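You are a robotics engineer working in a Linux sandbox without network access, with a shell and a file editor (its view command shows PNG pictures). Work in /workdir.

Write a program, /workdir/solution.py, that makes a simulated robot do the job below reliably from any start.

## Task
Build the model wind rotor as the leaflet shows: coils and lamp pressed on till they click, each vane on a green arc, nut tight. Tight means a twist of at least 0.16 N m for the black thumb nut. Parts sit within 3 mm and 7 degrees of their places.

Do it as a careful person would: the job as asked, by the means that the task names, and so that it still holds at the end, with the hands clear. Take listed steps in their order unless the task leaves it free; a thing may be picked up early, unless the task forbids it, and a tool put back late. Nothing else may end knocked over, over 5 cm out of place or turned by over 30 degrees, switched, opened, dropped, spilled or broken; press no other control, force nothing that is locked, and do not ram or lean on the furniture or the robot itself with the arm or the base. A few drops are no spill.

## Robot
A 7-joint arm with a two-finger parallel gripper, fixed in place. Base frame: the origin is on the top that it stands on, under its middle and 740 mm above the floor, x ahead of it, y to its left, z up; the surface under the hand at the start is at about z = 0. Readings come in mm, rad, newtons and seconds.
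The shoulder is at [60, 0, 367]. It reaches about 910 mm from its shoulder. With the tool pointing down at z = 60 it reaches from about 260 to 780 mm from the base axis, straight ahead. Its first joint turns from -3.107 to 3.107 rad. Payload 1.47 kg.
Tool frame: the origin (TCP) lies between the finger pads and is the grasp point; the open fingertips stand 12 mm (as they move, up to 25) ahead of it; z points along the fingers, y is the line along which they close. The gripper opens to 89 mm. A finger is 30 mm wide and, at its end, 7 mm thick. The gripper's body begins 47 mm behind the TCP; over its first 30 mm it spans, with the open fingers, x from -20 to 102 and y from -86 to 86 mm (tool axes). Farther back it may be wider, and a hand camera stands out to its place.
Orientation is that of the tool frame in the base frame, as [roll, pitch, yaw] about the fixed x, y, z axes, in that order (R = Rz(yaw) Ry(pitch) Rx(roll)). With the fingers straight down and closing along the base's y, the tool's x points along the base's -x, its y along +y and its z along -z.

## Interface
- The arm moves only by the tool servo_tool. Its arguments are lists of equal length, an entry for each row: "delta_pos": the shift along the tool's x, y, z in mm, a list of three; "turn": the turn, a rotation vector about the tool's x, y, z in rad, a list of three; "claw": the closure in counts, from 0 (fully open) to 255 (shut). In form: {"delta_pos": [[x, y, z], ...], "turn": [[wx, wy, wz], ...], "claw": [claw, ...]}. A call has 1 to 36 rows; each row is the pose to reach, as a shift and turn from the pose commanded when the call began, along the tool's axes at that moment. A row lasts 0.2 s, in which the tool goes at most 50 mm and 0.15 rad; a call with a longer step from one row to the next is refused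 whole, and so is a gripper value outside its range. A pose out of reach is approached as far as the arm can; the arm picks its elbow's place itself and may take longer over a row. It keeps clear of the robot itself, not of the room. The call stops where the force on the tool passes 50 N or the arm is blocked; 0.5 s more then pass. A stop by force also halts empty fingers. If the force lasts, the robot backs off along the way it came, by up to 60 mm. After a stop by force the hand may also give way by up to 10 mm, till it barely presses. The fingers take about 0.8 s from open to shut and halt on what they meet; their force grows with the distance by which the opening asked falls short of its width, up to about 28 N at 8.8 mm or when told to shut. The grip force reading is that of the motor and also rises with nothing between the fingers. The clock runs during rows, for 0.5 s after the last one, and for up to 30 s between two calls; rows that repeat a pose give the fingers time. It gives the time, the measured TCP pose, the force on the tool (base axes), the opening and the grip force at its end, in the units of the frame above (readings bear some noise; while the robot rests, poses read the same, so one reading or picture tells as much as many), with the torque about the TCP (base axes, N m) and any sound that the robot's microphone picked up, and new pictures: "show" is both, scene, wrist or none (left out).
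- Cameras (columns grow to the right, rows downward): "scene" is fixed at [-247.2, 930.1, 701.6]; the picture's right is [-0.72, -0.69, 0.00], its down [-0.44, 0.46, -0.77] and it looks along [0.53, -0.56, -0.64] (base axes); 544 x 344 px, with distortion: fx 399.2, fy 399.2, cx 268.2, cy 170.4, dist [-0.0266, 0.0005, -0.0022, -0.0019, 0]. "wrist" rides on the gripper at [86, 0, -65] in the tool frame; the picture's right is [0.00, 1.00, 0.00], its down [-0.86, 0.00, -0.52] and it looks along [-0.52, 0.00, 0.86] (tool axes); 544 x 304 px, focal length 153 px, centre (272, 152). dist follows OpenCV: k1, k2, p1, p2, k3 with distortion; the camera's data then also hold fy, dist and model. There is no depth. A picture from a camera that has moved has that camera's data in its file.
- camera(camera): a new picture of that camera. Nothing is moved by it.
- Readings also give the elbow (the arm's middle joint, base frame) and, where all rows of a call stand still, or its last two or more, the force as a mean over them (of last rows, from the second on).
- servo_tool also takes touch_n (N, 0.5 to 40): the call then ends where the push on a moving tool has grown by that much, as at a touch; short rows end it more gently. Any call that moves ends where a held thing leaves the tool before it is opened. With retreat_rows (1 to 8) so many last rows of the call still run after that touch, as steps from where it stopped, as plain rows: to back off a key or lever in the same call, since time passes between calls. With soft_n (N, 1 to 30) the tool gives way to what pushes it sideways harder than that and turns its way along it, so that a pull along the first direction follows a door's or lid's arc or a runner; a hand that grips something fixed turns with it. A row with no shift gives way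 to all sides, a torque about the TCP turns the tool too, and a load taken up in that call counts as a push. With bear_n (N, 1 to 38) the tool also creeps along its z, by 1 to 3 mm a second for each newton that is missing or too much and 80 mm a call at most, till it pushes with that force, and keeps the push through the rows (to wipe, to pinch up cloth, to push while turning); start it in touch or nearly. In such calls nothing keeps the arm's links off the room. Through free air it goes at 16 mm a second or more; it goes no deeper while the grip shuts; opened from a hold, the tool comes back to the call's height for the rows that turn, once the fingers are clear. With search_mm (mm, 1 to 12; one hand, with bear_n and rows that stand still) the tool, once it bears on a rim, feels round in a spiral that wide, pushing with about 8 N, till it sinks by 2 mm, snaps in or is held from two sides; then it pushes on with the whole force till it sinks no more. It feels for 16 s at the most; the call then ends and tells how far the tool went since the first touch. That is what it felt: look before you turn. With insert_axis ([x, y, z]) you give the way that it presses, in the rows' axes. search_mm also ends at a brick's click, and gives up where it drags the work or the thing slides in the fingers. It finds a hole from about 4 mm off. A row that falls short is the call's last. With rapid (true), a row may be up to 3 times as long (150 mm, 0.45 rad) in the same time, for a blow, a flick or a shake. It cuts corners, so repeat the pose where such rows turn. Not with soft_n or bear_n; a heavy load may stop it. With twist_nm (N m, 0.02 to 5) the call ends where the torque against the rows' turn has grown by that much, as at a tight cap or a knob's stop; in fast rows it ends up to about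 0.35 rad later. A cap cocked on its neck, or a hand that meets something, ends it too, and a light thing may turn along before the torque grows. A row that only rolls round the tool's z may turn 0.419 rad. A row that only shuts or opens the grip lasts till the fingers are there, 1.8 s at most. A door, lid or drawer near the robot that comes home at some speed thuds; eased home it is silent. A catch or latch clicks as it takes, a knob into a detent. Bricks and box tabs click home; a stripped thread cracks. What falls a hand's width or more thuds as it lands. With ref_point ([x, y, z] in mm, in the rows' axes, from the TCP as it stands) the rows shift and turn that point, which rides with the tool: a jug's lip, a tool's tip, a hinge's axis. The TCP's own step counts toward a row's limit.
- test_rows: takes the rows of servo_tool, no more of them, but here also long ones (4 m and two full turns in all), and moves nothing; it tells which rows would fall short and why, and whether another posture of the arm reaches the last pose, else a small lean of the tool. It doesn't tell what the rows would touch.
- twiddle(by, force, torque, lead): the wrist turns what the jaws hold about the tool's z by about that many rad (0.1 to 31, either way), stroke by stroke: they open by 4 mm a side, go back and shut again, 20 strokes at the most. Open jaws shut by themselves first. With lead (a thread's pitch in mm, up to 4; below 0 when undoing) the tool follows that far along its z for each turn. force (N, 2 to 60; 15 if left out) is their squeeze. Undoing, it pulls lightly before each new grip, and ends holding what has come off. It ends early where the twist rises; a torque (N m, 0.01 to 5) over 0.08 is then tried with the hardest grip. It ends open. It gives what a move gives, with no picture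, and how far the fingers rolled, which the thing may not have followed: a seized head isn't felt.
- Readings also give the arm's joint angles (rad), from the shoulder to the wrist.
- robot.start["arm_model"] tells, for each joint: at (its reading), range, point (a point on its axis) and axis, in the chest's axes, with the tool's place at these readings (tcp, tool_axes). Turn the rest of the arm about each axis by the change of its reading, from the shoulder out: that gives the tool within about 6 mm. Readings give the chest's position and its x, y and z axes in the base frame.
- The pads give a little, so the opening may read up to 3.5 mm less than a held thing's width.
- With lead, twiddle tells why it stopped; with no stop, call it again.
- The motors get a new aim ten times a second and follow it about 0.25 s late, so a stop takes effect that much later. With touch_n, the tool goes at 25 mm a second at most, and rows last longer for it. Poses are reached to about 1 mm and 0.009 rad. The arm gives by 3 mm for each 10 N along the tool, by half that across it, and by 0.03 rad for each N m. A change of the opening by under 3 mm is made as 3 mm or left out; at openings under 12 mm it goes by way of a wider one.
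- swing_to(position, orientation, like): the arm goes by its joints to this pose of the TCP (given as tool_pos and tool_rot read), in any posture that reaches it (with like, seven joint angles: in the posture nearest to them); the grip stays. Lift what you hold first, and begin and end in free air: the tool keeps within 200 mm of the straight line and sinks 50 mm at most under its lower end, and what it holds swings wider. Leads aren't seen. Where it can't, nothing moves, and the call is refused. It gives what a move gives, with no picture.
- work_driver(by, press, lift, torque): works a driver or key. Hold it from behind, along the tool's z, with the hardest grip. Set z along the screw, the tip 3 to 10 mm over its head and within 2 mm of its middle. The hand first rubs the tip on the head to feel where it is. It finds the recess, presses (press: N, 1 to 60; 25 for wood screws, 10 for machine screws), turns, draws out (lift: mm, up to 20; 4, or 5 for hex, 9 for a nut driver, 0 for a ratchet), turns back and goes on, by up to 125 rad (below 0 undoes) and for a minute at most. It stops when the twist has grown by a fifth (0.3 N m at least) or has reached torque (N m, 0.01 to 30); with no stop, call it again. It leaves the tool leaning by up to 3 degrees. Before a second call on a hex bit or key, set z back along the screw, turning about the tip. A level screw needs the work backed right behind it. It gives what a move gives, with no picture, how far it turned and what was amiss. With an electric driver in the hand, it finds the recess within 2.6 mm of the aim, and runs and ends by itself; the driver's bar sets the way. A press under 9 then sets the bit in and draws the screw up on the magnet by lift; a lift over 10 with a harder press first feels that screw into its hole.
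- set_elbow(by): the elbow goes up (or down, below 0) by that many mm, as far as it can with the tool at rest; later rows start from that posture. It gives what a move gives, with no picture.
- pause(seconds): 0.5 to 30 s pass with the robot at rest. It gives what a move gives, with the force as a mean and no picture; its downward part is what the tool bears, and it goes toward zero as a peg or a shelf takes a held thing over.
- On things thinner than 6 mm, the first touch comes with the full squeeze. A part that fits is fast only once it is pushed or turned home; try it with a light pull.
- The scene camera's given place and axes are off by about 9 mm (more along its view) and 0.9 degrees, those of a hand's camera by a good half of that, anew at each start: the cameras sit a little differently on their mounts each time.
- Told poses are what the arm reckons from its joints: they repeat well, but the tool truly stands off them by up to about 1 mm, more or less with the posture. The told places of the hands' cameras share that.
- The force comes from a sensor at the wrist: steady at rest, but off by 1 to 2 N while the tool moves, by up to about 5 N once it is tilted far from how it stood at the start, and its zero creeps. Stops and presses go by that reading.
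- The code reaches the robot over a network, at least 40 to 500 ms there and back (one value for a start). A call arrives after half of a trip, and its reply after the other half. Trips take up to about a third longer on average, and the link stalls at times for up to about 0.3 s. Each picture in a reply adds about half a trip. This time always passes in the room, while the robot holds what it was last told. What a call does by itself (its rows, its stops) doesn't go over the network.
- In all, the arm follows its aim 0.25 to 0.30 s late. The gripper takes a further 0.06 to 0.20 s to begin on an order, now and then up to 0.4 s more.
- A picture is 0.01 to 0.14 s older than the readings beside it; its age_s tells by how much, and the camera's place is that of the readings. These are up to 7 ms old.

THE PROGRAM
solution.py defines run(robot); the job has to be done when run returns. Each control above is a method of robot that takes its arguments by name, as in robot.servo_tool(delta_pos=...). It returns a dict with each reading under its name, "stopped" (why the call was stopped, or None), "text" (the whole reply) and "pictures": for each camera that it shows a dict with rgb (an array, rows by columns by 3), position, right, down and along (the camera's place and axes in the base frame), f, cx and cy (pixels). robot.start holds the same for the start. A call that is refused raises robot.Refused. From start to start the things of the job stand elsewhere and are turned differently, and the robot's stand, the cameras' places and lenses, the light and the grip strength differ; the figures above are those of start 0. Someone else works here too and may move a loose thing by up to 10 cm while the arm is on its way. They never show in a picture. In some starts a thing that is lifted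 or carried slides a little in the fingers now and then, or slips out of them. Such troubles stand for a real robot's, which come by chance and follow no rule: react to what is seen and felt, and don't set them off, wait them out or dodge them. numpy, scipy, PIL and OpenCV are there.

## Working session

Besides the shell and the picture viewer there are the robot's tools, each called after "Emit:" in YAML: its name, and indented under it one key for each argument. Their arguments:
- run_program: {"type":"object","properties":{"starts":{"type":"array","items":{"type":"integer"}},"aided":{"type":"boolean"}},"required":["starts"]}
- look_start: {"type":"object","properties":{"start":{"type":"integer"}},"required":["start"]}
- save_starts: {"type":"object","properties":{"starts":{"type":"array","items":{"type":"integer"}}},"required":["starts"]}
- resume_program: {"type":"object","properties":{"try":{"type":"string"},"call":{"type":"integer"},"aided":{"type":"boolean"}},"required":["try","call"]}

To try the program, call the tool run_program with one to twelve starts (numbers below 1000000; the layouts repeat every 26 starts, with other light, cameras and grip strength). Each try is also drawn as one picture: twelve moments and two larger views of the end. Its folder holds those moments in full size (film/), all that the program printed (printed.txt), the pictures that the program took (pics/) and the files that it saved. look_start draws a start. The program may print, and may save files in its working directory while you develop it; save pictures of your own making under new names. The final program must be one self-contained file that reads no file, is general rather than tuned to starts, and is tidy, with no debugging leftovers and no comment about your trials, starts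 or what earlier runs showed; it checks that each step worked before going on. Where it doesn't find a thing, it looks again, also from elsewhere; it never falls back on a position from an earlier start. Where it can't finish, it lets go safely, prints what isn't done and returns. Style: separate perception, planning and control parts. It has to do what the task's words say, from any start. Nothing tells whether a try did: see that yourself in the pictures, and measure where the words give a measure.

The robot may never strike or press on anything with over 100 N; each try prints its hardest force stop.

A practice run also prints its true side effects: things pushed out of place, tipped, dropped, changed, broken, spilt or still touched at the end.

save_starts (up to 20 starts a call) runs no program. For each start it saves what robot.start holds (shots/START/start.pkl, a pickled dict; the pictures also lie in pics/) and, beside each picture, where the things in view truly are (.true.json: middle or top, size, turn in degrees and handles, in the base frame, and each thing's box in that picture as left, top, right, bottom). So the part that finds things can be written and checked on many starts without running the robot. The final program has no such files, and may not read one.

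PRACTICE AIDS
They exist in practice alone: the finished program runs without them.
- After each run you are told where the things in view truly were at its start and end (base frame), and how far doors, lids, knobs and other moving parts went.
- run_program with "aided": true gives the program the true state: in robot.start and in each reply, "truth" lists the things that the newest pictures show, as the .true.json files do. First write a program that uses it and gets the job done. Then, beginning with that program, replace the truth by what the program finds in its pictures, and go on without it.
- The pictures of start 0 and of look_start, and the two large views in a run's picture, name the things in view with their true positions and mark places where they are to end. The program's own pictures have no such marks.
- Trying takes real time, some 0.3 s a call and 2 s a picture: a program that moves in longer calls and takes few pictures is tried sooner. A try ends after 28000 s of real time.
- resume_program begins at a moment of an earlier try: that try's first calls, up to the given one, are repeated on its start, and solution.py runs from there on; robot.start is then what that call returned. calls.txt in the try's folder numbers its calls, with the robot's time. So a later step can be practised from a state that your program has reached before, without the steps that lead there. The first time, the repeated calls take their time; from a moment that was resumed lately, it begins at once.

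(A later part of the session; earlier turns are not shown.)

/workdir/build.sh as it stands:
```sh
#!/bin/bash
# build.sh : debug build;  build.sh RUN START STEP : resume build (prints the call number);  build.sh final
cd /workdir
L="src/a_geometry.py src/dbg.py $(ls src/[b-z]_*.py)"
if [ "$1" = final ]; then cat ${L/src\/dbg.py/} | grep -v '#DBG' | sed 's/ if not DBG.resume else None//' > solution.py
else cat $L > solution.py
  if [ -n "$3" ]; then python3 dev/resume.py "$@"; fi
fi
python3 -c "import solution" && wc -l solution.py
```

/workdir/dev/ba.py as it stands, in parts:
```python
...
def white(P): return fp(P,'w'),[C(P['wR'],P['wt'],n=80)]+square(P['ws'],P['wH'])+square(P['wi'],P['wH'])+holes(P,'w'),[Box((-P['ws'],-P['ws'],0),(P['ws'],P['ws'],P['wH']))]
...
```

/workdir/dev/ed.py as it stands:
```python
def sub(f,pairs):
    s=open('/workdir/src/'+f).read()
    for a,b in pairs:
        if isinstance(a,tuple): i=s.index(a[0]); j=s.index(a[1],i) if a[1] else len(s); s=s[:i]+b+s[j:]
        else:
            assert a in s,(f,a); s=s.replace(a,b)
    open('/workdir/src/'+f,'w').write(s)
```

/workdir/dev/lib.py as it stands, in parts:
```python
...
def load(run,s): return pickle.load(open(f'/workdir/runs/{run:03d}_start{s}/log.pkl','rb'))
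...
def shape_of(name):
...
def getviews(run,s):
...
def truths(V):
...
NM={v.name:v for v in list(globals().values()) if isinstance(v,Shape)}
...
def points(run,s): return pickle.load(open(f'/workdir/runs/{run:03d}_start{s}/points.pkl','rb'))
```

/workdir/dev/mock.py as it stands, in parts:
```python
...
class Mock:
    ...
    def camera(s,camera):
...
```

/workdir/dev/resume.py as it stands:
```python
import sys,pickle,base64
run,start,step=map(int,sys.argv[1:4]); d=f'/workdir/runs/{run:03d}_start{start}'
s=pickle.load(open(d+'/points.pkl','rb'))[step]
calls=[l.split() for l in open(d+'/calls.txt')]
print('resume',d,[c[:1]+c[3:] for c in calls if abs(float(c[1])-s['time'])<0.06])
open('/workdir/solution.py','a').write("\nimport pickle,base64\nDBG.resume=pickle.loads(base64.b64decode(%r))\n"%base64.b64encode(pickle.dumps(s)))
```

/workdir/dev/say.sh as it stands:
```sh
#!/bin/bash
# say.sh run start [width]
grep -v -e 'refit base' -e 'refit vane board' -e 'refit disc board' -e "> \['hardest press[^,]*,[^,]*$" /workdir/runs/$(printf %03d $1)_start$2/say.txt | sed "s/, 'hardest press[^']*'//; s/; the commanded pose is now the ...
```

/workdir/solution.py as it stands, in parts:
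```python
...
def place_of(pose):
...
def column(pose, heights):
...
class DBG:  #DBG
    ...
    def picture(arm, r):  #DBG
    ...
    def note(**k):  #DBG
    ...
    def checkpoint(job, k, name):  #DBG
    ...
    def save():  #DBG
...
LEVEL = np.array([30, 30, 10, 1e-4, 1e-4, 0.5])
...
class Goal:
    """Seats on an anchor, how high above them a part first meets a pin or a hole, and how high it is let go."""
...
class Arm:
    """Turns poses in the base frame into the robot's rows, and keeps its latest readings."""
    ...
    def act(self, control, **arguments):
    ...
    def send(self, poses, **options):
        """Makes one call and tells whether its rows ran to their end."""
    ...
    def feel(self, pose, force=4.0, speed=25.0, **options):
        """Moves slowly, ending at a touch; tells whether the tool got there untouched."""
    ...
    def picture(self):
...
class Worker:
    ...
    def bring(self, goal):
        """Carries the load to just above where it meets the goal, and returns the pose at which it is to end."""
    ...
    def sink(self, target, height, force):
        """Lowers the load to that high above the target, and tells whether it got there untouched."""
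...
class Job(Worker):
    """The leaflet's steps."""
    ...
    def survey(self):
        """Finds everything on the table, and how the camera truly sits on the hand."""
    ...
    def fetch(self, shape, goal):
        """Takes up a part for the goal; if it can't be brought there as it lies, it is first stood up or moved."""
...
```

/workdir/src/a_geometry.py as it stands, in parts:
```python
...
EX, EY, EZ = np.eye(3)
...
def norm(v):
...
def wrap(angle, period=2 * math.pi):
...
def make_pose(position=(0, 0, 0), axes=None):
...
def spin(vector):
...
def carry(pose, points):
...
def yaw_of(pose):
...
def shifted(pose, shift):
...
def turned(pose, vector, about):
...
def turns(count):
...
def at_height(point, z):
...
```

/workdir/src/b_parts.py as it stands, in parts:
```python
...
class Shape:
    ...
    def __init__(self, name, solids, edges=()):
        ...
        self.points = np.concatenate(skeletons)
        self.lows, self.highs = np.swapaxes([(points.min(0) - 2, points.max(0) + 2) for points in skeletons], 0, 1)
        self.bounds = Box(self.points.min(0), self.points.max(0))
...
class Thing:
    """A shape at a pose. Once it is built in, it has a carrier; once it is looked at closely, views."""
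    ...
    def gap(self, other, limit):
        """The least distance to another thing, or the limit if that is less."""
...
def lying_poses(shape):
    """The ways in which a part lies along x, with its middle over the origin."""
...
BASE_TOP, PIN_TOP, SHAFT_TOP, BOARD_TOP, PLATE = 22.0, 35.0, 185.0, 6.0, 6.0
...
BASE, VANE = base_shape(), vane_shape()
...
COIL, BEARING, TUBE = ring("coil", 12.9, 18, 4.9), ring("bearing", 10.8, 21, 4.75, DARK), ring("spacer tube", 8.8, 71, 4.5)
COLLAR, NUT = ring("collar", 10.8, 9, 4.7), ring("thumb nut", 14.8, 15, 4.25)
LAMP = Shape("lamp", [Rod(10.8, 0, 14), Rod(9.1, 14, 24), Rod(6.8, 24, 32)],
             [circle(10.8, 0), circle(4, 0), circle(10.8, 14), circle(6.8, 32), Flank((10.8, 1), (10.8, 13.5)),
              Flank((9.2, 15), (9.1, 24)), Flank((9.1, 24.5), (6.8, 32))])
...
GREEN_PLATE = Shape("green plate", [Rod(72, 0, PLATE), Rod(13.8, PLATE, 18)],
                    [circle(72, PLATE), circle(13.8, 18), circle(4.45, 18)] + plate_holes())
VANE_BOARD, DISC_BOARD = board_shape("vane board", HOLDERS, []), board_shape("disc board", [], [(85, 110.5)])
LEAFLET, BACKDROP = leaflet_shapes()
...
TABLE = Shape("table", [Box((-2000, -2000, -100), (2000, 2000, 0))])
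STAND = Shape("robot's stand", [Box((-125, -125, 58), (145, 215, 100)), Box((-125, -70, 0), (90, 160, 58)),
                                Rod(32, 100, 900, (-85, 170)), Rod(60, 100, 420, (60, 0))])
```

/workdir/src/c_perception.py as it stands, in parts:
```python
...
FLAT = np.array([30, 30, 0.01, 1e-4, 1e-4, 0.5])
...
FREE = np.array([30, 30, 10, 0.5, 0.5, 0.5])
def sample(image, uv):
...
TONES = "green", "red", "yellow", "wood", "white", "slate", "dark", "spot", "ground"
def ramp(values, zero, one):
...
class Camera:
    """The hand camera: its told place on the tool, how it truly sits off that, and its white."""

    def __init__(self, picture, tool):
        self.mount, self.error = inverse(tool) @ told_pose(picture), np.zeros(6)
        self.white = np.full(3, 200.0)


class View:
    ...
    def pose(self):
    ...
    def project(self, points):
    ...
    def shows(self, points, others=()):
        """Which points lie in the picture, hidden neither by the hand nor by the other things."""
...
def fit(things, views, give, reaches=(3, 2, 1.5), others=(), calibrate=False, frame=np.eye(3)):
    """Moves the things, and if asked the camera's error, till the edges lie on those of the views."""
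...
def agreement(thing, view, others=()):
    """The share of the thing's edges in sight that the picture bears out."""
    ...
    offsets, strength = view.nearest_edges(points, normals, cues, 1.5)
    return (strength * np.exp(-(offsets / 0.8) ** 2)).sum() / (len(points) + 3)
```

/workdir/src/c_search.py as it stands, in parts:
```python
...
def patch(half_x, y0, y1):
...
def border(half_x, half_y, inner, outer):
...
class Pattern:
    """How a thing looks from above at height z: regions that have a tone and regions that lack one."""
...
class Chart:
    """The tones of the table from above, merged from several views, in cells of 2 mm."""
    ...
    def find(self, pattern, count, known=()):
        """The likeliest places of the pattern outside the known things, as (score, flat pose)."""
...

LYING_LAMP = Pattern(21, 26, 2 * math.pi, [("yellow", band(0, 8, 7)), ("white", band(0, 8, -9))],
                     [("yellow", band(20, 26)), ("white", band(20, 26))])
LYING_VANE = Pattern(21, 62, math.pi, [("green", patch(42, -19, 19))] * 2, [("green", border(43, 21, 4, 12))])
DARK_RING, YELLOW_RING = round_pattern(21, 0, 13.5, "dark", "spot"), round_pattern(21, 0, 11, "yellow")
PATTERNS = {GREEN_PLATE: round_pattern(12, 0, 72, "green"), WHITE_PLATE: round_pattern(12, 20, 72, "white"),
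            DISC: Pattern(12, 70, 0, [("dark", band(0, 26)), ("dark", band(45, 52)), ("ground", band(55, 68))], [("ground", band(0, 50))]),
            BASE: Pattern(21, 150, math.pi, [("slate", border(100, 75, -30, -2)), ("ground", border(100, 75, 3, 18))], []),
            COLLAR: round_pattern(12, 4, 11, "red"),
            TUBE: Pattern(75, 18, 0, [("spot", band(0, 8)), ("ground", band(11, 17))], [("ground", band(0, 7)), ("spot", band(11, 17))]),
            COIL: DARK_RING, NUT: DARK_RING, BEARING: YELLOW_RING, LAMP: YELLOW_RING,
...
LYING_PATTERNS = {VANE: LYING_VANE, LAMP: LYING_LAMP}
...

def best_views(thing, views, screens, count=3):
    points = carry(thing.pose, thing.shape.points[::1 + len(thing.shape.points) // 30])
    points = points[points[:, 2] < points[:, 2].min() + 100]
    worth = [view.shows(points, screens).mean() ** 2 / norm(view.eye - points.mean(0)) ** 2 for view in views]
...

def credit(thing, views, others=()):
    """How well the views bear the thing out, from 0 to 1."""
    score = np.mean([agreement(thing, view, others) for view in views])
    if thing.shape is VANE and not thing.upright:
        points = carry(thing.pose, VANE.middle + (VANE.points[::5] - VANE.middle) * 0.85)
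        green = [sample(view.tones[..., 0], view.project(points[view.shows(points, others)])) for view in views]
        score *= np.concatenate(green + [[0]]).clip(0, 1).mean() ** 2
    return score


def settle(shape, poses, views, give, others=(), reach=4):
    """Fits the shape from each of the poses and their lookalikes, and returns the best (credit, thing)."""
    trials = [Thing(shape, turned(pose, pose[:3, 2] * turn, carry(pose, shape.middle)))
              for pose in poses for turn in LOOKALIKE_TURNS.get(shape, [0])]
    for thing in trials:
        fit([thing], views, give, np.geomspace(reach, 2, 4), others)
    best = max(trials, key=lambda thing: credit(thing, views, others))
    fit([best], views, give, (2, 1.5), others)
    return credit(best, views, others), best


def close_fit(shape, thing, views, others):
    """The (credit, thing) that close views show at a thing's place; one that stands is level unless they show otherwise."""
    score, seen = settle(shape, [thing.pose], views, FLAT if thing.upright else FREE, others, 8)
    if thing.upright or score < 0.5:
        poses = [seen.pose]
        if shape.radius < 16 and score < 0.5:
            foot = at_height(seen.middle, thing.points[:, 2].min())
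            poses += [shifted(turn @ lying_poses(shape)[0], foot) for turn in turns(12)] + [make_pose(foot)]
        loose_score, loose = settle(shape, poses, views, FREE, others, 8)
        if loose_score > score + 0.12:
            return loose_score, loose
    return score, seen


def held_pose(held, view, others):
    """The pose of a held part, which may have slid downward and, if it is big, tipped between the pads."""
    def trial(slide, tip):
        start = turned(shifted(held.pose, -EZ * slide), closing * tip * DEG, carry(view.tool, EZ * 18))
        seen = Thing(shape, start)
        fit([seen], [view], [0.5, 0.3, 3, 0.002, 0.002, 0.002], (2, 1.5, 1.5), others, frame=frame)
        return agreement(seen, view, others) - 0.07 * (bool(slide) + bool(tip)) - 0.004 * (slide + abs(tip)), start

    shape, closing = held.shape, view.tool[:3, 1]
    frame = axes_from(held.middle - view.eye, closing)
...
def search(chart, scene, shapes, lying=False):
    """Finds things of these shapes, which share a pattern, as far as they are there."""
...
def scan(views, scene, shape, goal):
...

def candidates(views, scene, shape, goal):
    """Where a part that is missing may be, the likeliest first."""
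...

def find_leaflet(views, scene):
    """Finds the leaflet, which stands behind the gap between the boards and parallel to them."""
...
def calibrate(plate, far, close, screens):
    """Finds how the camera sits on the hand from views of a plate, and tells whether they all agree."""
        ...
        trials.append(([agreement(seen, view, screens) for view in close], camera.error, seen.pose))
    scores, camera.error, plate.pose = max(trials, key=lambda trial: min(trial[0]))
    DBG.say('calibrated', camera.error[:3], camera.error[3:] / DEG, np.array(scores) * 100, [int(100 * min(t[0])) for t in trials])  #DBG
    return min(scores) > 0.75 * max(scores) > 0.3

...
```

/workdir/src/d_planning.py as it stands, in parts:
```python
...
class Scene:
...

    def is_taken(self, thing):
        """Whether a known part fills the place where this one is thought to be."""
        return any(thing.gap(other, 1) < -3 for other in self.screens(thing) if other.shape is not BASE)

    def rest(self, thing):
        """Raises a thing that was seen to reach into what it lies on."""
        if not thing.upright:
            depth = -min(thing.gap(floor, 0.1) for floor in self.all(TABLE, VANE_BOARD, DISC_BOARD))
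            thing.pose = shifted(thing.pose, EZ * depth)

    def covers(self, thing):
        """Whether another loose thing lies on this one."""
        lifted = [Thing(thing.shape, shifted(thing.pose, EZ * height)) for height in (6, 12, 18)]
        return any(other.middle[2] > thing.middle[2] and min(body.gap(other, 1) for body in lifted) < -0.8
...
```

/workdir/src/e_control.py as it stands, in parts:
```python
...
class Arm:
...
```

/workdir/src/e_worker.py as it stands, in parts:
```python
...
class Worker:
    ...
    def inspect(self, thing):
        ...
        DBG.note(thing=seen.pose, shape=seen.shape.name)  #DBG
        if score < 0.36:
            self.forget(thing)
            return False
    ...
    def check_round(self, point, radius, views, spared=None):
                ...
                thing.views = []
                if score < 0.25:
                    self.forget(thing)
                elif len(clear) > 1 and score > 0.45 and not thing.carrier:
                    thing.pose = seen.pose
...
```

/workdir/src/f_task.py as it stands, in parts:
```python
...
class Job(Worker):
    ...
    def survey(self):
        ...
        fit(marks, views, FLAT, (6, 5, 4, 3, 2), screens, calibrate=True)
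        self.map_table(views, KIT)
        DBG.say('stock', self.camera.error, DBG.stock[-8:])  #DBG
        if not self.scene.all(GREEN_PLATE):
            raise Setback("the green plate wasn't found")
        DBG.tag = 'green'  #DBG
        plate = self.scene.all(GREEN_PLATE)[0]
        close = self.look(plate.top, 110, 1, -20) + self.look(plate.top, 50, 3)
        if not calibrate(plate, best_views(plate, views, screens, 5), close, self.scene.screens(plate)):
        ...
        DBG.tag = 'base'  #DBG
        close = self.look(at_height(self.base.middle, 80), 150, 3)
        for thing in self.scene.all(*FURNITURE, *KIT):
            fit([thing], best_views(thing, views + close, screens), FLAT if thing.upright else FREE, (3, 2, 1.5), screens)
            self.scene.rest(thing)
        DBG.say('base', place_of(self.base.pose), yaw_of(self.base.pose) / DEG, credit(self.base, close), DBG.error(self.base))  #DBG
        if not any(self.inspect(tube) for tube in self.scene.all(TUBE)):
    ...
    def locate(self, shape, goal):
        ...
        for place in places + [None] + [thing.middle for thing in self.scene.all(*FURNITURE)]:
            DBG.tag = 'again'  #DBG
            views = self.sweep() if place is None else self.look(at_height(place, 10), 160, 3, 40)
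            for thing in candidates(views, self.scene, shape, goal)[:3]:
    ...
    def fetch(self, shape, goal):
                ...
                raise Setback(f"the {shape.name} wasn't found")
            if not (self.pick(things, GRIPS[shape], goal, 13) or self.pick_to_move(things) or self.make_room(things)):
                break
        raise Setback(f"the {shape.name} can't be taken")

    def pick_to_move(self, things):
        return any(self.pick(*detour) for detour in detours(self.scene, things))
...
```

View /workdir/v/a.png

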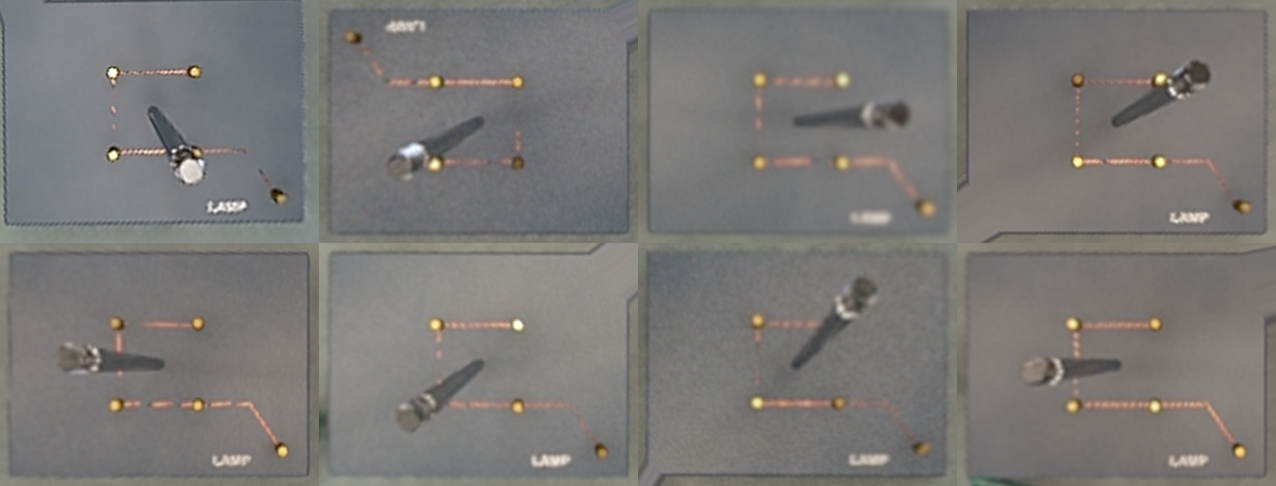

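```bash
cd /workdir && export OMP_NUM_THREADS=1 && cat > dev/insp.py <<'E'
# all close inspections of the runs: (name, views, thing as fitted, error to truth or None, score, scene)
exec(open('/workdir/dev/lib.py').read()); import re,collections
def inspections(pat='01[4-9]'):
    for d in sorted(glob.glob(f'/workdir/runs/{pat}_start*')):
        run,s=int(d.split('/')[-1][:3]),int(d.split('start')[1].split('_')[0])
        try: cam,V=getviews(run,s); L=load(run,s); P=points(run,s)
        except Exception as e: continue
        if (run,s)==(17,13): continue
        vars(cam).update(P[max(P)]['camera'])
        for line in open(d+'/say.txt'):
            w=line.split()
            if len(w)>2 and w[2]=='inspect':
                i=int(w[1][1:]); e=re.findall(r'ERR\[([^\]]*)\]',line); e=norm(np.array(e[0].split(),float)) if e else -1
                if 'thing' in L[i]: yield f'{run}:{s}:{i}',[v for v in V[i-1:i+1] if v.tag=='inspect'],Thing(NM[L[i]['shape']],L[i]['thing']),e,float(re.findall(r' (0\.\d+) \[',line)[0]),DBG.scene(P[min(L[i]['step'],max(P))])
E
cat > /tmp/t1.py <<'E'
exec(open('/workdir/dev/insp.py').read())
G=collections.defaultdict(list); print(TONES)
for name,views,t,e,score,sc in inspections():
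    pts=carry(t.pose,t.shape.middle+(t.shape.points-t.shape.middle)*.8)
    tones=np.concatenate([np.hstack([sample(some,v.project(pts[v.shows(pts)])) for some in np.dsplit(v.tones,3)]) for v in views]).clip(0,1).mean(0)
    if e>3.5 or score<.5 or e<0 and t.shape is not NUT: print(name,t.shape.name[:6],'U' if t.upright else 'L',round(e),score,(100*tones).astype(int))
    else: G[t.shape.name,t.upright].append(np.append(tones,score))
for k,g in G.items(): print(k,len(g),(100*np.min(g,0)).astype(int),(100*np.max(g,0)).astype(int))
E
timeout 500 python3 /tmp/t1.py
```

```text
('green', 'red', 'yellow', 'wood', 'white', 'slate', 'dark', 'spot', 'ground')
15:34:68 vane U 4 0.72 [26  0  0  0  0  0  0 22 36]
16:34:13 vane L 23 0.04 [41  0  0 38  0  0  2 42 48]
17:1:21 lamp L 4 0.54 [ 0  0 58 11 27  0  0 49 18]
17:12:19 spacer U 1 0.49 [ 0  0  0 58  0  5 35 35 55]
17:12:27 lamp L 138 0.35 [ 0  0 11  0  0 78 59 17  5]
17:5:19 spacer U 1 0.34 [ 0  0  0 37  0 10 36 33 57]
17:5:24 spacer U 133 0.12 [52  0  0  0  0  7 35 13 10]
17:5:26 spacer U 1 0.34 [ 0  0  0 36  0  7 42 33 57]
17:5:28 spacer U 125 0.13 [16  0  0  0 17  9 48 34  5]
17:5:40 spacer L 689 0.7 [99  0  0  0  0  0  0  3  0]
17:5:60 lamp U 2 0.45 [ 0  0 76  3  1  5  0 35 11]
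17:5:66 thumb  U 570 0.5 [ 0  0  0  4  0  2 80 24  0]
17:5:77 coil L 433 0.88 [31  0  0  0 32  0  0 44  3]
17:5:92 coil L 353 0.87 [29  0  0  0 17  0  0 33  0]
17:5:96 coil U 0 0.46 [ 0  0  0  4  0  0 82 78  0]
17:7:84 vane U 106 0.11 [ 0  0  0 97  0  0  0  6 99]
17:7:86 vane U 78 0.11 [ 0  0  1 96  0  0  0 10 98]
17:7:88 vane U 131 0.07 [ 0  0  0 99  0  0  0  4 99]
17:7:100 vane U 82 0.13 [ 0  0  0 97  0  0  0  9 99]
17:7:102 vane U 100 0.11 [ 0  0  0 99  0  0  0  9 99]
17:7:104 vane U 163 0.11 [ 0  0  0 99  0  0  0  9 99]
17:7:109 vane U 98 0.11 [ 0  0  0 99  0  0  0 11 99]
17:7:111 vane U 164 0.11 [ 0  0  0 98  0  0  0  7 99]
17:7:116 vane U 75 0.12 [ 0  0  0 96  0  0  0 10 98]
17:7:121 vane U 103 0.11 [ 0  0  0 99  0  0  0  4 99]
17:7:168 vane L 4 0.62 [95  0  0  0  0  0  0 40  0]
17:7:184 vane L 4 0.56 [96  0  0  0  0  0  0 52  0]
17:7:192 vane U 235 0.13 [ 0  0  0 99  0  0  0  6 99]
17:7:194 vane U 223 0.12 [ 0  0  0 99  0  0  0  6 99]
17:7:196 vane U 221 0.1 [ 0  0  0 99  0  0  0  6 99]
17:7:208 vane U 220 0.1 [ 0  0  0 98  0  0  0  6 99]
17:7:210 vane U 232 0.12 [ 0  0  0 98  0  0  0  5 99]
17:7:212 vane U 345 0.1 [ 0  0  0 97  0  0  0 12 99]
17:7:217 vane L 152 0.0 [ 0  0  0  0  0  0  1  4 99]
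17:7:219 vane U 222 0.1 [ 0  0  0 98  0  0  0  6 99]
17:7:224 vane U 193 0.07 [ 0  0  0 99  0  0  0  4 99]
17:7:226 vane U 357 0.08 [ 0  0  0 99  0  0  0  2 99]
17:7:231 vane U 232 0.1 [ 0  0  0 97  0  0  0  6 99]
17:9:19 spacer U 1 0.46 [ 0  0  0 61  0  3 26 33 69]
17:9:109 vane U 139 0.11 [ 0  0  0 97  0  0  0  8 99]
17:9:111 vane U 137 0.1 [ 0  0  0 99  0  0  0  3 99]
17:9:113 vane U 98 0.11 [ 0  0  0 96  0  0  0  7 98]
17:9:125 vane U 140 0.13 [ 0  0  0 99  0  0  0  8 99]
17:9:127 vane U 139 0.13 [ 0  0  0 98  0  0  0  7 99]
17:9:129 vane U 99 0.11 [ 0  0  0 98  0  0  0  6 99]
17:9:134 vane U 151 0.1 [ 0  0  0 99  0  0  0  8 99]
17:9:136 vane U 153 0.12 [ 0  0  0 99  0  0  0  6 99]
17:9:141 vane U 127 0.08 [  0   0   0  99   0   0   0   1 100]
17:9:143 vane U 82 0.1 [ 0  0  0 98  0  0  0  7 99]
17:9:145 vane U 170 0.1 [ 0  0  0 99  0  0  0  1 99]
17:9:150 vane U 155 0.1 [ 0  0  0 99  0  0  0  3 99]
17:9:152 vane U 155 0.09 [ 0  0  0 99  0  0  0  4 99]
('vane', np.False_) 34 [90  0  0  0  0  0  0 16  0 59] [99  0  0  0  0  0  0 66  1 84]
('vane', np.True_) 19 [12  0  0  0  0  0  0 41  3 56] [32  0  8 10  0  0  0 77 21 77]
('spacer tube', np.True_) 4 [ 0  0  0 43  0  1 21 40 48 54] [ 0  0  4 56  4  8 39 49 60 56]
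('lamp', np.False_) 9 [ 0  0 38  3 32  0  0 49 15 50] [ 0  0 54 15 48  4  1 67 34 65]
('coil', np.True_) 20 [ 0  0  0  0  0  0 71 40  0 59] [ 0  1  0  7  0 26 91 80  4 80]
('bearing', np.True_) 4 [ 0  0 98  0  0  0  0 57  0 64] [ 0  0 99  0  0  0  0 77  2 77]
('magnet disc', np.True_) 4 [ 0  0  0  0 20  3 57 53  2 82] [ 0  0  0  0 23  6 65 60 19 90]
('white plate', np.True_) 4 [ 1  0  0  0 64  0  3 26 28 77] [ 3  0  0  4 80  2 11 36 51 82]
('thumb nut', np.True_) 14 [ 0  0  0  0  0  0 76 26  0 51] [ 0  0  0  0  0 51 99 73 17 70]
('lamp', np.True_) 10 [ 0  0 80  5  1  0  0 41  9 55] [ 0  0 84  6  8  1  0 63 13 68]
('green plate', np.True_) 9 [89  0  0  0  0  0  0  2  0 61] [98  0  0  0  0  0  0  7  0 81]
('collar', np.True_) 1 [ 0 99  0  0  0  0  0 70  0 71] [ 0 99  0  0  0  0  0 70  0 71]
```

```bash
cd /workdir && export OMP_NUM_THREADS=1 && python3 - <<'E'
exec(open('dev/ed.py').read())
sub('b_parts.py',[("        self.lows, self.highs =","        self.core = np.concatenate([0.75 * points + 0.25 * points.mean(0) for points in skeletons])[::1 + len(self.points) // 100]\n        self.lows, self.highs =")])
sub('c_perception.py',[('how it truly sits off that, and its white."""','how it truly sits off that, its white and how clear its edges are."""'),
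("        self.white = np.full(3, 200.0)\n","        self.white, self.clarity = np.full(3, 200.0), 1.0\n"),
(".sum() / (len(points) + 3)",".sum() / (len(points) + 3) / view.camera.clarity")])
sub('c_search.py',[(("def credit(","def settle("),'''def credit(thing, views, others=()):
    """How well the views bear the thing's edges and its colour out, from 0 to 1."""
    score = np.mean([agreement(thing, view, others) for view in views])
    if thing.shape in TINTS:
        tone, none, full = LYING_VANE_TINT if thing.shape is VANE and not thing.upright else TINTS[thing.shape]
        points = carry(thing.pose, thing.shape.core)
        found = [sample(view.tones[..., TONES.index(tone)], view.project(points[view.shows(points, others)])) for view in views]
        score *= ramp(np.concatenate(found + [[0]]).clip(0, 1).mean(), none, full)
    return score


def face_base(base, views):
    """Turns the base round if the lamp's pin and its label show at the opposite corner."""
    corner = np.array([(x, y, BASE_TOP) for x in range(34, 88) for y in range(-69, -48)])
    base.pose = max((base.pose @ turn for turn in turns(2)),
                    key=lambda pose: np.median([sample(view.rgb, view.project(carry(pose, corner))).std(0).sum() for view in views]))


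'''),
("\n\ndef best_views(",'''
# The share of a part in some tone at which it is ruled out, and at which it is fully believed.
TINTS = {VANE: ("green", 0.1, 0.35), GREEN_PLATE: ("green", 0.2, 0.5), COLLAR: ("red", 0.1, 0.4), NUT: ("dark", 0.1, 0.4),
         LAMP: ("yellow", 0.1, 0.3), BEARING: ("yellow", 0.1, 0.3), COIL: ("green", 0.25, 0.1), TUBE: ("green", 0.9, 0.6)}
LYING_VANE_TINT = "green", 0.5, 0.97


def best_views('''),
(("def close_fit(","def held_pose("),'''def close_fit(shape, thing, views, others):
    """The (credit, thing) that close views show at a thing's place; one that stands is level unless they show otherwise."""
    foot = thing.points[:, 2].min()
    if thing.upright:
        level = turned(thing.pose, np.cross(thing.pose[:3, 2], EZ) * np.sign(thing.pose[2, 2]), thing.middle)
        foot = Thing(shape, level).points[:, 2].min()
        floors = (0, BOARD_TOP) if foot < BOARD_TOP + 3 and shape is not VANE else [foot]
        trials = [(settle(shape, [shifted(level, EZ * (z - foot))], views, FLAT, others, 8), z) for z in floors]
        (score, seen), _ = max(trials, key=lambda trial: trial[0][0] - 0.02 * abs(trial[1] - foot))
    else:
        score, seen = settle(shape, [thing.pose], views, FREE, others, 8)
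    if thing.upright or score < 0.5:
        poses = [seen.pose]
        if shape.radius < 16 and score < 0.5:
            under = at_height(seen.middle, foot)
            poses += [shifted(turn @ lying_poses(shape)[0], under) for turn in turns(12)] + [make_pose(under)]
        loose_score, loose = settle(shape, poses, views, FREE, others, 8)
        if loose_score > score + 0.15 and loose.points[:, 2].min() > -6:
            return loose_score, loose
    return score, seen


'''),
("    scores, camera.error, plate.pose = max(trials, key=lambda trial: min(trial[0]))\n","    scores, camera.error, plate.pose = max(trials, key=lambda trial: min(trial[0]))\n    camera.clarity = np.clip(camera.clarity * np.mean(scores) / 0.78, 0.7, 1.05)\n"),
(("def candidates(","def find_leaflet("),'''def strays(views, scene):
    """The likeliest poses of a vane that lies on other things or leans on them."""
    screens = scene.all(STAND, LEAFLET, VANE, GREEN_PLATE)
    chart, found = Chart(views, *WORKSPACE, screens), []
    for z in 20, 38, 55, 72:
        for _, spot in chart.find(lying_vane(z, 36), 1):
            poses = [shifted(spot, EZ * (z - 5)) @ spin(EY * (slope + math.pi / 2)) @ make_pose(-VANE.middle) for slope in (0, 0.45, -0.45)]
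            found.append(settle(VANE, poses, best_views(Thing(VANE, poses[0]), views, screens), FREE, screens, 6)[1])
    return found


def candidates(views, scene, shape, goal):
    """Where a part that is missing may be, the likeliest first."""
    chart, found = Chart(views, *WORKSPACE, scene.all(STAND, LEAFLET)), scan(views, scene, shape, goal)
    for lying, patterns in enumerate((PATTERNS, LYING_PATTERNS)):
        found += search(chart, scene, [shape], lying) if shape in patterns else []
    found += strays(views, scene) if shape is VANE else []
    scores = {thing: credit(thing, best_views(thing, views, chart.screens), scene.screens(thing))
              for thing in found if not scene.is_taken(thing)}
    found = [thing for thing in sorted(scores, key=scores.get, reverse=True) if scores[thing] > 0.2]
    DBG.say('candidates', [(np.round(t.middle), t.upright, round(scores[t], 2)) for t in found[:5]])  #DBG
    return [thing for k, thing in enumerate(found) if all(norm(thing.middle - other.middle) > 12 for other in found[:k])]


'''),
('LYING_VANE = Pattern(21, 62, math.pi, [("green", patch(42, -19, 19))] * 2, [("green", border(43, 21, 4, 12))])\n','LYING_VANE = lying_vane(21, 42)\n'),
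("\n\nLYING_LAMP =",'''

def lying_vane(z, half_length):
    return Pattern(z, 62, math.pi, [("green", patch(half_length, -19, 19))] * 2, [("green", border(43, 21, 4, 12))])


LYING_LAMP ='''),
])
sub('d_planning.py',[(("    def is_taken(","    def covers("),'''    def is_taken(self, thing):
        """Whether something known fills the place where this part is thought to be."""
        return (thing.points[:, 2].min() < -7 or any(thing.gap(other, 1) < -3 for other in self.all(BACKDROP))
                or any(thing.gap(other, 1) < -3 - 3 * (other.shape in SLABS) or norm(thing.middle - other.middle) < 8
                       for other in self.screens(thing) if other.shape is not BASE))

    def rest(self, thing):
        """Raises a thing that was seen to reach into what it lies on."""
        if not thing.level and not (thing.shape is VANE and thing.upright):
            depth = -min(thing.gap(floor, 0.1) for floor in self.all(TABLE, VANE_BOARD, DISC_BOARD))
            thing.pose = shifted(thing.pose, EZ * depth)

''')])
sub('e_worker.py',[("        if score < 0.36:\n","        if score < 0.33 or norm(seen.middle - thing.middle) > 40:\n"),
("                if score < 0.25:\n                    self.forget(thing)\n                elif len(clear) > 1 and score > 0.45 and not thing.carrier:",
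 "                if score < 0.25 or thing.shape is VANE and (score < 0.4 or norm(seen.middle - thing.middle) > 7) and not thing.carrier:\n                    self.forget(thing)\n                elif len(clear) > 1 and score > 0.45 and not thing.carrier:")])
sub('f_task.py',[("""        close = self.look(at_height(self.base.middle, 80), 150, 3)
        for thing in self.scene.all(*FURNITURE, *KIT):
            fit([thing], best_views(thing, views + close, screens), FLAT if thing.upright else FREE, (3, 2, 1.5), screens)
            self.scene.rest(thing)
""","""        self.map_table(views, KIT)
        close = self.look(at_height(self.base.middle, 80), 150, 3)
        fit([self.base], close, FLAT, (5, 4, 3, 2, 1.5), screens)
        face_base(self.base, close)
        for thing in self.scene.all(*KIT):
            self.scene.rest(thing)
"""),
("""            DBG.tag = 'again'  #DBG
""","""            if len(self.scene.all(shape)) + bool(self.load and self.load.shape is shape) >= KIT.count(shape):
                break
            DBG.tag = 'again'  #DBG
"""),
("""            if not (self.pick(things, GRIPS[shape], goal, 13) or self.pick_to_move(things) or self.make_room(things)):
                break
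""","""            if not (self.pick(things, GRIPS[shape], goal, 13) or self.pick_to_move(things)
                    or [self.inspect(thing) for thing in things if thing in self.scene.things and not thing.views]
                    or self.make_room(things)):
                break
""")])
E
cat > /tmp/t2.py <<'E'
exec(open('/workdir/dev/insp.py').read())
G=collections.defaultdict(list); n=0
for name,views,t,e,score,sc in inspections('01[5-9]'):
    if score<.15: continue
    t0=time.time(); s,seen=close_fit(t.shape,t,views,[]); d=seen.middle-t.middle
    if e>3.5 or s<.45 or norm(d)>2 or seen.level!=t.level: print(name,t.shape.name[:6],'U' if t.upright else 'L',round(e),score,'->',round(s,2),np.round(d,1),seen.level)
    else: G[t.shape.name,bool(t.upright)].append((s,time.time()-t0))
for k,g in G.items(): print(k,len(g),np.min(g,0),np.max(g,0))
for s in (13,11,5,1,3,7,9,12):
    cam,V=getviews(17,s); P=points(17,s); vars(cam).update(P[0]['camera']); b=DBG.scene(P[0]).all(BASE)[0]; y=yaw_of(b.pose); face_base(b,[v for v in V if v.tag=='base']); print(s,round(wrap(yaw_of(b.pose)-y),1),end='; ')
E
./build.sh; timeout 550 python3 /tmp/t2.py
```

```text
2151 solution.py
15:34:5 vane U 1 0.73 -> 0.16 [-4.5 -2.3 -0. ] True
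15:34:20 vane U 1 0.7 -> 0.31 [-3.3 -3.2 -0.5] False
15:34:60 vane U 1 0.7 -> 0.07 [-6.8  3.8 -0. ] True
15:34:68 vane U 4 0.72 -> 0.53 [0.2 0.1 0. ] True
16:34:26 vane U 1 0.75 -> 0.21 [ 0. -0. -0.] True
17:1:21 lamp L 4 0.54 -> 0.54 [-0.1  0.  -0. ] False
17:1:81 vane U 1 0.77 -> 0.29 [ 0. -0. -0.] True
17:1:94 vane U 1 0.72 -> 0.25 [-0.  0. -0.] True
17:1:104 vane U 1 0.75 -> 0.45 [-0.  0. -0.] True
17:12:27 lamp L 138 0.35 -> 0.0 [-2.2 -1.7 -3.5] False
17:3:67 vane U 1 0.62 -> 0.21 [-0. -0.  0.] True
17:3:77 vane U 1 0.69 -> 0.16 [ 0. -0. -0.] True
17:3:87 vane U 1 0.75 -> 0.4 [ 0.  0. -0.] True
17:3:97 vane U 1 0.7 -> 0.3 [-0. -0. -0.] True
17:5:19 spacer U 1 0.34 -> 0.35 [-0.2  0.1 -0. ] True
17:5:26 spacer U 1 0.34 -> 0.34 [ 0.  0. -0.] True
17:5:40 spacer L 689 0.7 -> 0.0 [ 0.4 -0.7 -0.8] False
17:5:60 lamp U 2 0.45 -> 0.44 [-0.  0.  0.] True
17:5:66 thumb  U 570 0.5 -> 0.27 [-1.8  0.2  8.2] True
17:5:77 coil L 433 0.88 -> 0.0 [-0.  -1.9 -4.5] False
17:5:92 coil L 353 0.87 -> 0.0 [ 2.2 -6.2 22.1] False
17:7:70 vane U 1 0.74 -> 0.43 [ 0. -0. -0.] True
17:7:139 vane U 1 0.7 -> 0.33 [-0.  0. -0.] True
17:7:147 vane U 1 0.56 -> 0.34 [ 0.  0. -0.] True
17:7:168 vane L 4 0.62 -> 0.69 [-0.  0. -0.] False
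17:7:179 vane L 1 0.66 -> 0.67 [-0.4  0.4  2.4] False
17:7:184 vane L 4 0.56 -> 0.59 [0.  0.  0.3] False
17:9:90 vane U 1 0.64 -> 0.31 [-0.  0. -0.] True
17:9:154 vane L 2 0.59 -> 0.62 [-0.1  0.1 10.6] False
17:9:158 vane U 1 0.6 -> 0.42 [-0.  0. -0.] True
17:9:166 vane U 1 0.64 -> 0.2 [-0.  0. -0.] True
17:9:207 thumb  U -1 0.7 -> 0.65 [0.1 0.3 0.9] True
17:9:211 thumb  U -1 0.67 -> 0.63 [0.  0.4 0.6] True
17:9:215 thumb  U -1 0.67 -> 0.61 [0.2 0.4 0.6] True
17:9:219 thumb  U -1 0.68 -> 0.64 [0.2 0.4 0.7] True
17:9:223 thumb  U -1 0.68 -> 0.64 [0.  0.2 0.6] True
17:9:227 thumb  U -1 0.68 -> 0.65 [0.4 0.4 1. ] True
17:9:231 thumb  U -1 0.7 -> 0.64 [0.1 0.3 0.9] True
17:9:235 thumb  U -1 0.68 -> 0.65 [0.2 0.1 1.1] True
17:9:239 thumb  U -1 0.56 -> 0.64 [-0.8  0.5 -1.9] True
17:9:246 thumb  U -1 0.68 -> 0.62 [0.5 0.3 1.6] True
('vane', False) 32 [0.64 0.19] [0.87 0.46]
('spacer tube', True) 6 [0.46 0.13] [0.57 0.41]
('lamp', False) 9 [0.51 0.06] [0.66 0.07]
('coil', True) 21 [0.47 0.09] [0.8  0.28]
('bearing', True) 4 [0.64 0.1 ] [0.77 0.14]
('magnet disc', True) 4 [0.82 0.67] [0.9  0.78]
('white plate', True) 4 [0.77 0.61] [0.82 0.68]
('thumb nut', True) 4 [0.51 0.1 ] [0.65 0.15]
('lamp', True) 10 [0.56 0.07] [0.68 0.12]
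('green plate', True) 9 [0.61 0.55] [0.81 0.78]
('vane', True) 2 [0.48 0.73] [0.49 0.75]
('collar', True) 1 [0.71 0.12] [0.71 0.12]
13 0.0; 11 -3.1; 5 0.0; 1 0.0; 3 0.0; 7 0.0; 9 0.0; 12 0.0; 
```

```bash
cd /workdir && export OMP_NUM_THREADS=1 && python3 - <<'E'
exec(open('dev/ed.py').read())
sub('c_search.py',[('VANE: ("green", 0.1, 0.35)','VANE: ("green", 0.02, 0.09)')])
E
cat > /tmp/t3.py <<'E'
exec(open('/workdir/dev/lib.py').read())
def one(s):
    cam,V=getviews(17,s); P=points(17,s); vars(cam).update(P[0]['camera']); sc=DBG.scene(P[0])
    far=[v for v in V[:12] if v.tag=='sweep']; close=[v for v in V if v.tag=='green']; plate=sc.all(GREEN_PLATE)[0]
    calibrate(plate,best_views(plate,far,[sc.stand],5),close,sc.screens(plate))
    j=Job.__new__(Job); t0=time.time(); j.map_table(far,KIT); T=truths(far); out=[]
    for t in j.scene.all(*KIT):
        e=min([norm(t.middle-x['centre']) for x in T if shape_of(x['name']) is t.shape] or [-1])
        if e>3: out.append((t.shape.name,round(e)))
    print(s,round(time.time()-t0),round(cam.clarity,2),len(j.scene.all(*KIT)),out,[np.round(t.middle) for t in j.scene.all(NUT)+sc.all(NUT)],flush=True)
from multiprocessing import Pool
with Pool(2) as p: p.map(one,(13,11,5,1,3,7,9,12),1)
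E
timeout 500 python3 /tmp/t3.py; ./build.sh; cat >> solution.py <<'E'


def run(robot):
    job = Job(robot)
    try:
        job.survey()
        goal = Goal(job.base, [make_pose(EZ * 170) @ turn for turn in turns(24)], 15)
        job.fetch(NUT, goal); target = job.bring(goal); job.sink(target, 0, 3); arm = job.arm; arm.holds = 0
        for by, lead in [(3.1, 1.25), (6.28, 1.25), (6.28, 1.25), (12.56, 1.25), (31, 1.25), (31, 1.25)]:
            arm.act("twiddle", by=by, force=15, torque=0.22, lead=lead)
            DBG.say('nut', place_of(arm.pose @ job.load.pose) - place_of(target), arm.force, arm.torque * 100, arm.opening, arm.joints[6], list(arm.reply))
            v = job.view(); held = arm.pose @ job.load.pose
            s, seen = settle(NUT, column(held, (-6, -3, 0, 3)), [v], LEVEL); DBG.say('seen', s, place_of(seen.pose) - place_of(target)); DBG.note(thing=seen.pose, shape=NUT.name)
        arm.feel(shifted(arm.aim, EZ * 40))
    finally:
        DBG.checkpoint(job, 17, 'end'); DBG.save()
E
```

```text
11 27 0.99 16 [('vane', 3)] [array([497.,  60.,  14.]), array([497.,  60.,  14.])]
13 26 1.03 16 [('lamp', 3)] [array([334., 335.,  13.]), array([332., 339.,  14.])]
5 27 0.81 16 [('vane', 5)] [array([179., 104.,   7.]), array([180., 103.,   7.])]
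1 26 1.02 16 [] [array([438., 228.,  14.]), array([438., 228.,  14.])]
3 26 0.98 16 [('vane', 4)] [array([437., 201.,   7.]), array([437., 200.,   7.])]
7 26 0.97 16 [] [array([271., 323.,  14.]), array([272., 323.,  14.])]
12 26 0.97 16 [] [array([265., 355.,  14.]), array([265., 355.,  13.])]
9 27 0.86 15 [] [array([403., 235.,   7.]), array([403., 235.,   7.])]
2151 solution.py
```

Emit:
run_program:
  starts: [14]
  aided: true

```text
start 14: the program ran to its end; ended at 196 s after 105 calls; force stops 0; side effects: none; picture: runs/018_start14/film.png
truly, at the start (base frame, mm): rotor base middle [359.0, 80.0, 92.0], turned -73.0 degrees; brass bearing middle [278.0, 514.0, 17.0], turned 168.0 degrees; black magnet disc middle [278.0, -277.0, 20.0], turned -98.0 degrees; white rotor plate middle [219.0, -145.0, 15.0], turned -98.0 degrees; green rotor plate middle [370.0, -165.0, 15.0], turned -98.0 degrees; spacer tube middle [405.0, -308.0, 41.0], turned 150.0 degrees; red collar middle [272.0, 439.0, 11.0], turned 155.0 degrees; rotor vane middle [430.0, 527.0, 20.0], turned 49.0 degrees; rotor vane middle [426.0, 235.0, 17.0], turned -2.0 degrees; rotor vane middle [357.0, 399.0, 16.0], turned -73.0 degrees; rotor vane middle [314.0, 283.0, 19.0], turned 26.0 degrees; copper coil middle [88.0, 499.0, 9.0], turned 118.0 degrees; copper coil middle [111.0, 432.0, 9.0], turned -42.0 degrees; copper coil middle [74.0, 294.0, 9.0], turned -133.0 degrees; copper coil middle [98.0, 348.0, 9.0], turned 60.0 degrees; black thumb nut middle [437.0, 388.0, 14.0], turned -76.0 degrees
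truly, at the end (base frame, mm): rotor base middle [359.0, 80.0, 92.0], turned -73.0 degrees; brass bearing middle [278.0, 514.0, 17.0], turned 168.0 degrees; black magnet disc middle [278.0, -277.0, 20.0], turned -98.0 degrees; white rotor plate middle [219.0, -145.0, 15.0], turned -98.0 degrees; green rotor plate middle [370.0, -165.0, 15.0], turned -98.0 degrees; spacer tube middle [405.0, -308.0, 41.0], turned 150.0 degrees; red collar middle [272.0, 439.0, 11.0], turned 155.0 degrees; rotor vane middle [430.0, 527.0, 20.0], turned 49.0 degrees; rotor vane middle [426.0, 235.0, 17.0], turned -2.0 degrees; rotor vane middle [357.0, 399.0, 16.0], turned -73.0 degrees; rotor vane middle [314.0, 283.0, 19.0], turned 26.0 degrees; copper coil middle [88.0, 499.0, 9.0], turned 118.0 degrees; copper coil middle [111.0, 432.0, 9.0], turned -42.0 degrees; copper coil middle [74.0, 294.0, 9.0], turned -133.0 degrees; copper coil middle [98.0, 348.0, 9.0], turned 60.0 degrees; black thumb nut middle [193.0, -10.0, 8.0], turned -173.0 degrees
```

```bash
cd /workdir; dev/say.sh 18 14 420
```

```text
26 #10 stock [-3 3.3 -0.9 0 -0 0 ] [('whi', [77, 10, 4]), ('mag', [50, 5, 4]), ('van', [80, 78, 78, 68]), ('lam', [18]), ('lam', [20, 10, 7, 7, 6, 6, 4, 4]), ('coi', [66, 63, 61, 60, 57, 9, 4, 4, 2, 2, 2, 0]), ('col', [70, 3, 0]), ('spa', [52, 14, 8, 7, 3, 3, 2, 2])]
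71 #14 calibrated [-3.6 3.3 -1.1] [0.1 -0.3 0.3] [85.1 79.3 79.7 77.8] [77, 19, 22, 63, 77, 77, 77, 21, 19]
112 #17 base [358.7 80.7 -0 ] -72.78 0.85 ERR[-0.3 0.7 0.5] yaw 0.2 tilt 0
120 #19 inspect spacer tube -> spacer tube 0.64 [405.3 -307.5 41.5] [0.5 -0.3 0 ] level ERR[0.3 0.5 0.5] tilt 0
133 #21 inspect thumb nut -> thumb nut 0.66 [436.4 388.7 13.5] [-0.3 0 -0 ] level ERR[-0.6 0.7 -0.5] tilt 0
139 #22 pre 0.63 ERR[-0.6 0.6 -0.5] tilt 0 [0.8 0.6 0 1.9 -0 0.6 0.3] cost 0.0 0.0
146 #22 gripped 28.9 [0.1 0.2 -0.7] [-0.2 -0.1 0 ]
156 #23 load [41, 41, 0, 0] [0 0 0] [0 0 0] ERR[-0.2 0.9 -0.4] tilt 0
159 #23 sink 0 False [-0.1 0.1 14.5] [-0.2 -0.3 -0.4]
179 #23 > ['heard: thud', 'fingers rolled: 2.793', 'strokes: 2', 'stopped: the grip shut on nothing']
179 #23 nut [0.1 0.7 11.4] [-0.1 -0.3 -0.5] [4 -1 0] 0.0 0.87 ['stopped', 'text', 'time', 'tool_pos', 'tool_rot', 'ft_force', 'mean force', 'torque', 'opening', 'gripper_force', 'joint angles', 'elbow', 'chest position', 'chest axes', 'heard', 'fingers rolled', 'strokes', 'truth', 'pictures']
179 #24 seen 0.0 [0.8 2.7 5.4]
182 #24 > ['fingers rolled: 0.0', 'strokes: 0', 'stopped: the jaws are shut, and hold nothing']
182 #24 nut [0.1 0.7 11.4] [-0.1 -0.2 -0.5] [2 0 0] 0.0 0.87 ['stopped', 'text', 'time', 'tool_pos', 'tool_rot', 'ft_force', 'mean force', 'torque', 'opening', 'gripper_force', 'joint angles', 'elbow', 'chest position', 'chest axes', 'fingers rolled', 'strokes', 'truth', 'pictures']
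182 #25 seen 0.0 [-2.3 1.1 5.5]
184 #25 > ['fingers rolled: 0.0', 'strokes: 0', 'stopped: the jaws are shut, and hold nothing']
184 #25 nut [0.1 0.7 11.4] [-0.1 -0.2 -0.6] [3 0 0] 0.0 0.87 ['stopped', 'text', 'time', 'tool_pos', 'tool_rot', 'ft_force', 'mean force', 'torque', 'opening', 'gripper_force', 'joint angles', 'elbow', 'chest position', 'chest axes', 'fingers rolled', 'strokes', 'truth', 'pictures']
184 #26 seen 0.14 [4 -1.1 5.4]
187 #26 > ['fingers rolled: 0.0', 'strokes: 0', 'stopped: the jaws are shut, and hold nothing']
187 #26 nut [0.1 0.7 11.4] [-0.2 -0.2 -0.6] [3 -3 0] 0.0 0.87 ['stopped', 'text', 'time', 'tool_pos', 'tool_rot', 'ft_force', 'mean force', 'torque', 'opening', 'gripper_force', 'joint angles', 'elbow', 'chest position', 'chest axes', 'fingers rolled', 'strokes', 'truth', 'pictures']
187 #27 seen 0.0 [0.8 0 5.4]
190 #27 > ['fingers rolled: 0.0', 'strokes: 0', 'stopped: the jaws are shut, and hold nothing']
190 #27 nut [0.1 0.7 11.4] [-0.2 -0.2 -0.6] [2 -2 0] 0.0 0.87 ['stopped', 'text', 'time', 'tool_pos', 'tool_rot', 'ft_force', 'mean force', 'torque', 'opening', 'gripper_force', 'joint angles', 'elbow', 'chest position', 'chest axes', 'fingers rolled', 'strokes', 'truth', 'pictures']
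190 #28 seen 0.0 [-1.5 -1.2 5.3]
192 #28 > ['fingers rolled: 0.0', 'strokes: 0', 'stopped: the jaws are shut, and hold nothing']
192 #28 nut [0.1 0.7 11.4] [-0.1 -0.4 -0.6] [4 0 0] 0.0 0.87 ['stopped', 'text', 'time', 'tool_pos', 'tool_rot', 'ft_force', 'mean force', 'torque', 'opening', 'gripper_force', 'joint angles', 'elbow', 'chest position', 'chest axes', 'fingers rolled', 'strokes', 'truth', 'pictures']
192 #29 seen 0.0 [-0.7 0.4 5.4]
195 #29 ===== 17 end
```

```bash
cd /workdir; grep -n -B4 -m1 twiddle runs/018_start14/calls.txt | cut -c1-200; ./build.sh; cat >> solution.py <<'E'


def run(robot):
    arm = Arm(robot); arm.claw = 255
    def tell(what):
        DBG.say(what, place_of(arm.pose), arm.force, arm.torque * 100, arm.opening, arm.joints[6])
    def truth():
        arm.picture(); DBG.say([(t['centre'], t['tilt'], t['yaw']) for t in DBG.truth if 'nut' in t['name'] or 'base' in t['name']])
    def turn(angle, **k):
        n = math.ceil(abs(angle) / 0.2)
        arm.send([arm.aim @ spin(EZ * angle * (i + 1) / n) for i in range(n)], **k)
    try:
        tell('start'); truth()
        arm.feel(shifted(arm.aim, EZ * 4)); turn(-2.6 - arm.joints[6]); tell('wound'); truth()
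        arm.feel(shifted(arm.aim, -EZ * 15), 3); tell('down'); truth()
        arm.search(6, 2.5); tell('search'); truth()
        for k in range(4):
            turn(1.35, bear_n=5, twist_nm=0.15); tell('turned')
        truth()
        p = arm.pose
        free = arm.feel(shifted(arm.pose, EZ * 6), 3, 8); tell('pulled %s' % free); truth()
        if not free:
            arm.feel(p, 3, 8); tell('back')
            for by in 6.28, 6.28, 31, 31:
                arm.act("twiddle", by=by, force=15, torque=0.22, lead=1.25); tell('twiddle'); truth()
    finally:
        import pickle; pickle.dump(DBG.log, open('log.pkl', 'wb')); open('say.txt', 'w').write('\n'.join(DBG.lines) + '\n')
E
```

```text
89-89 156.8 s camera
90-90 157.2 s test_rows
91-91 158.4 s servo_tool
92-92 159.7 s servo_tool
93:93 179.6 s twiddle
2151 solution.py
```

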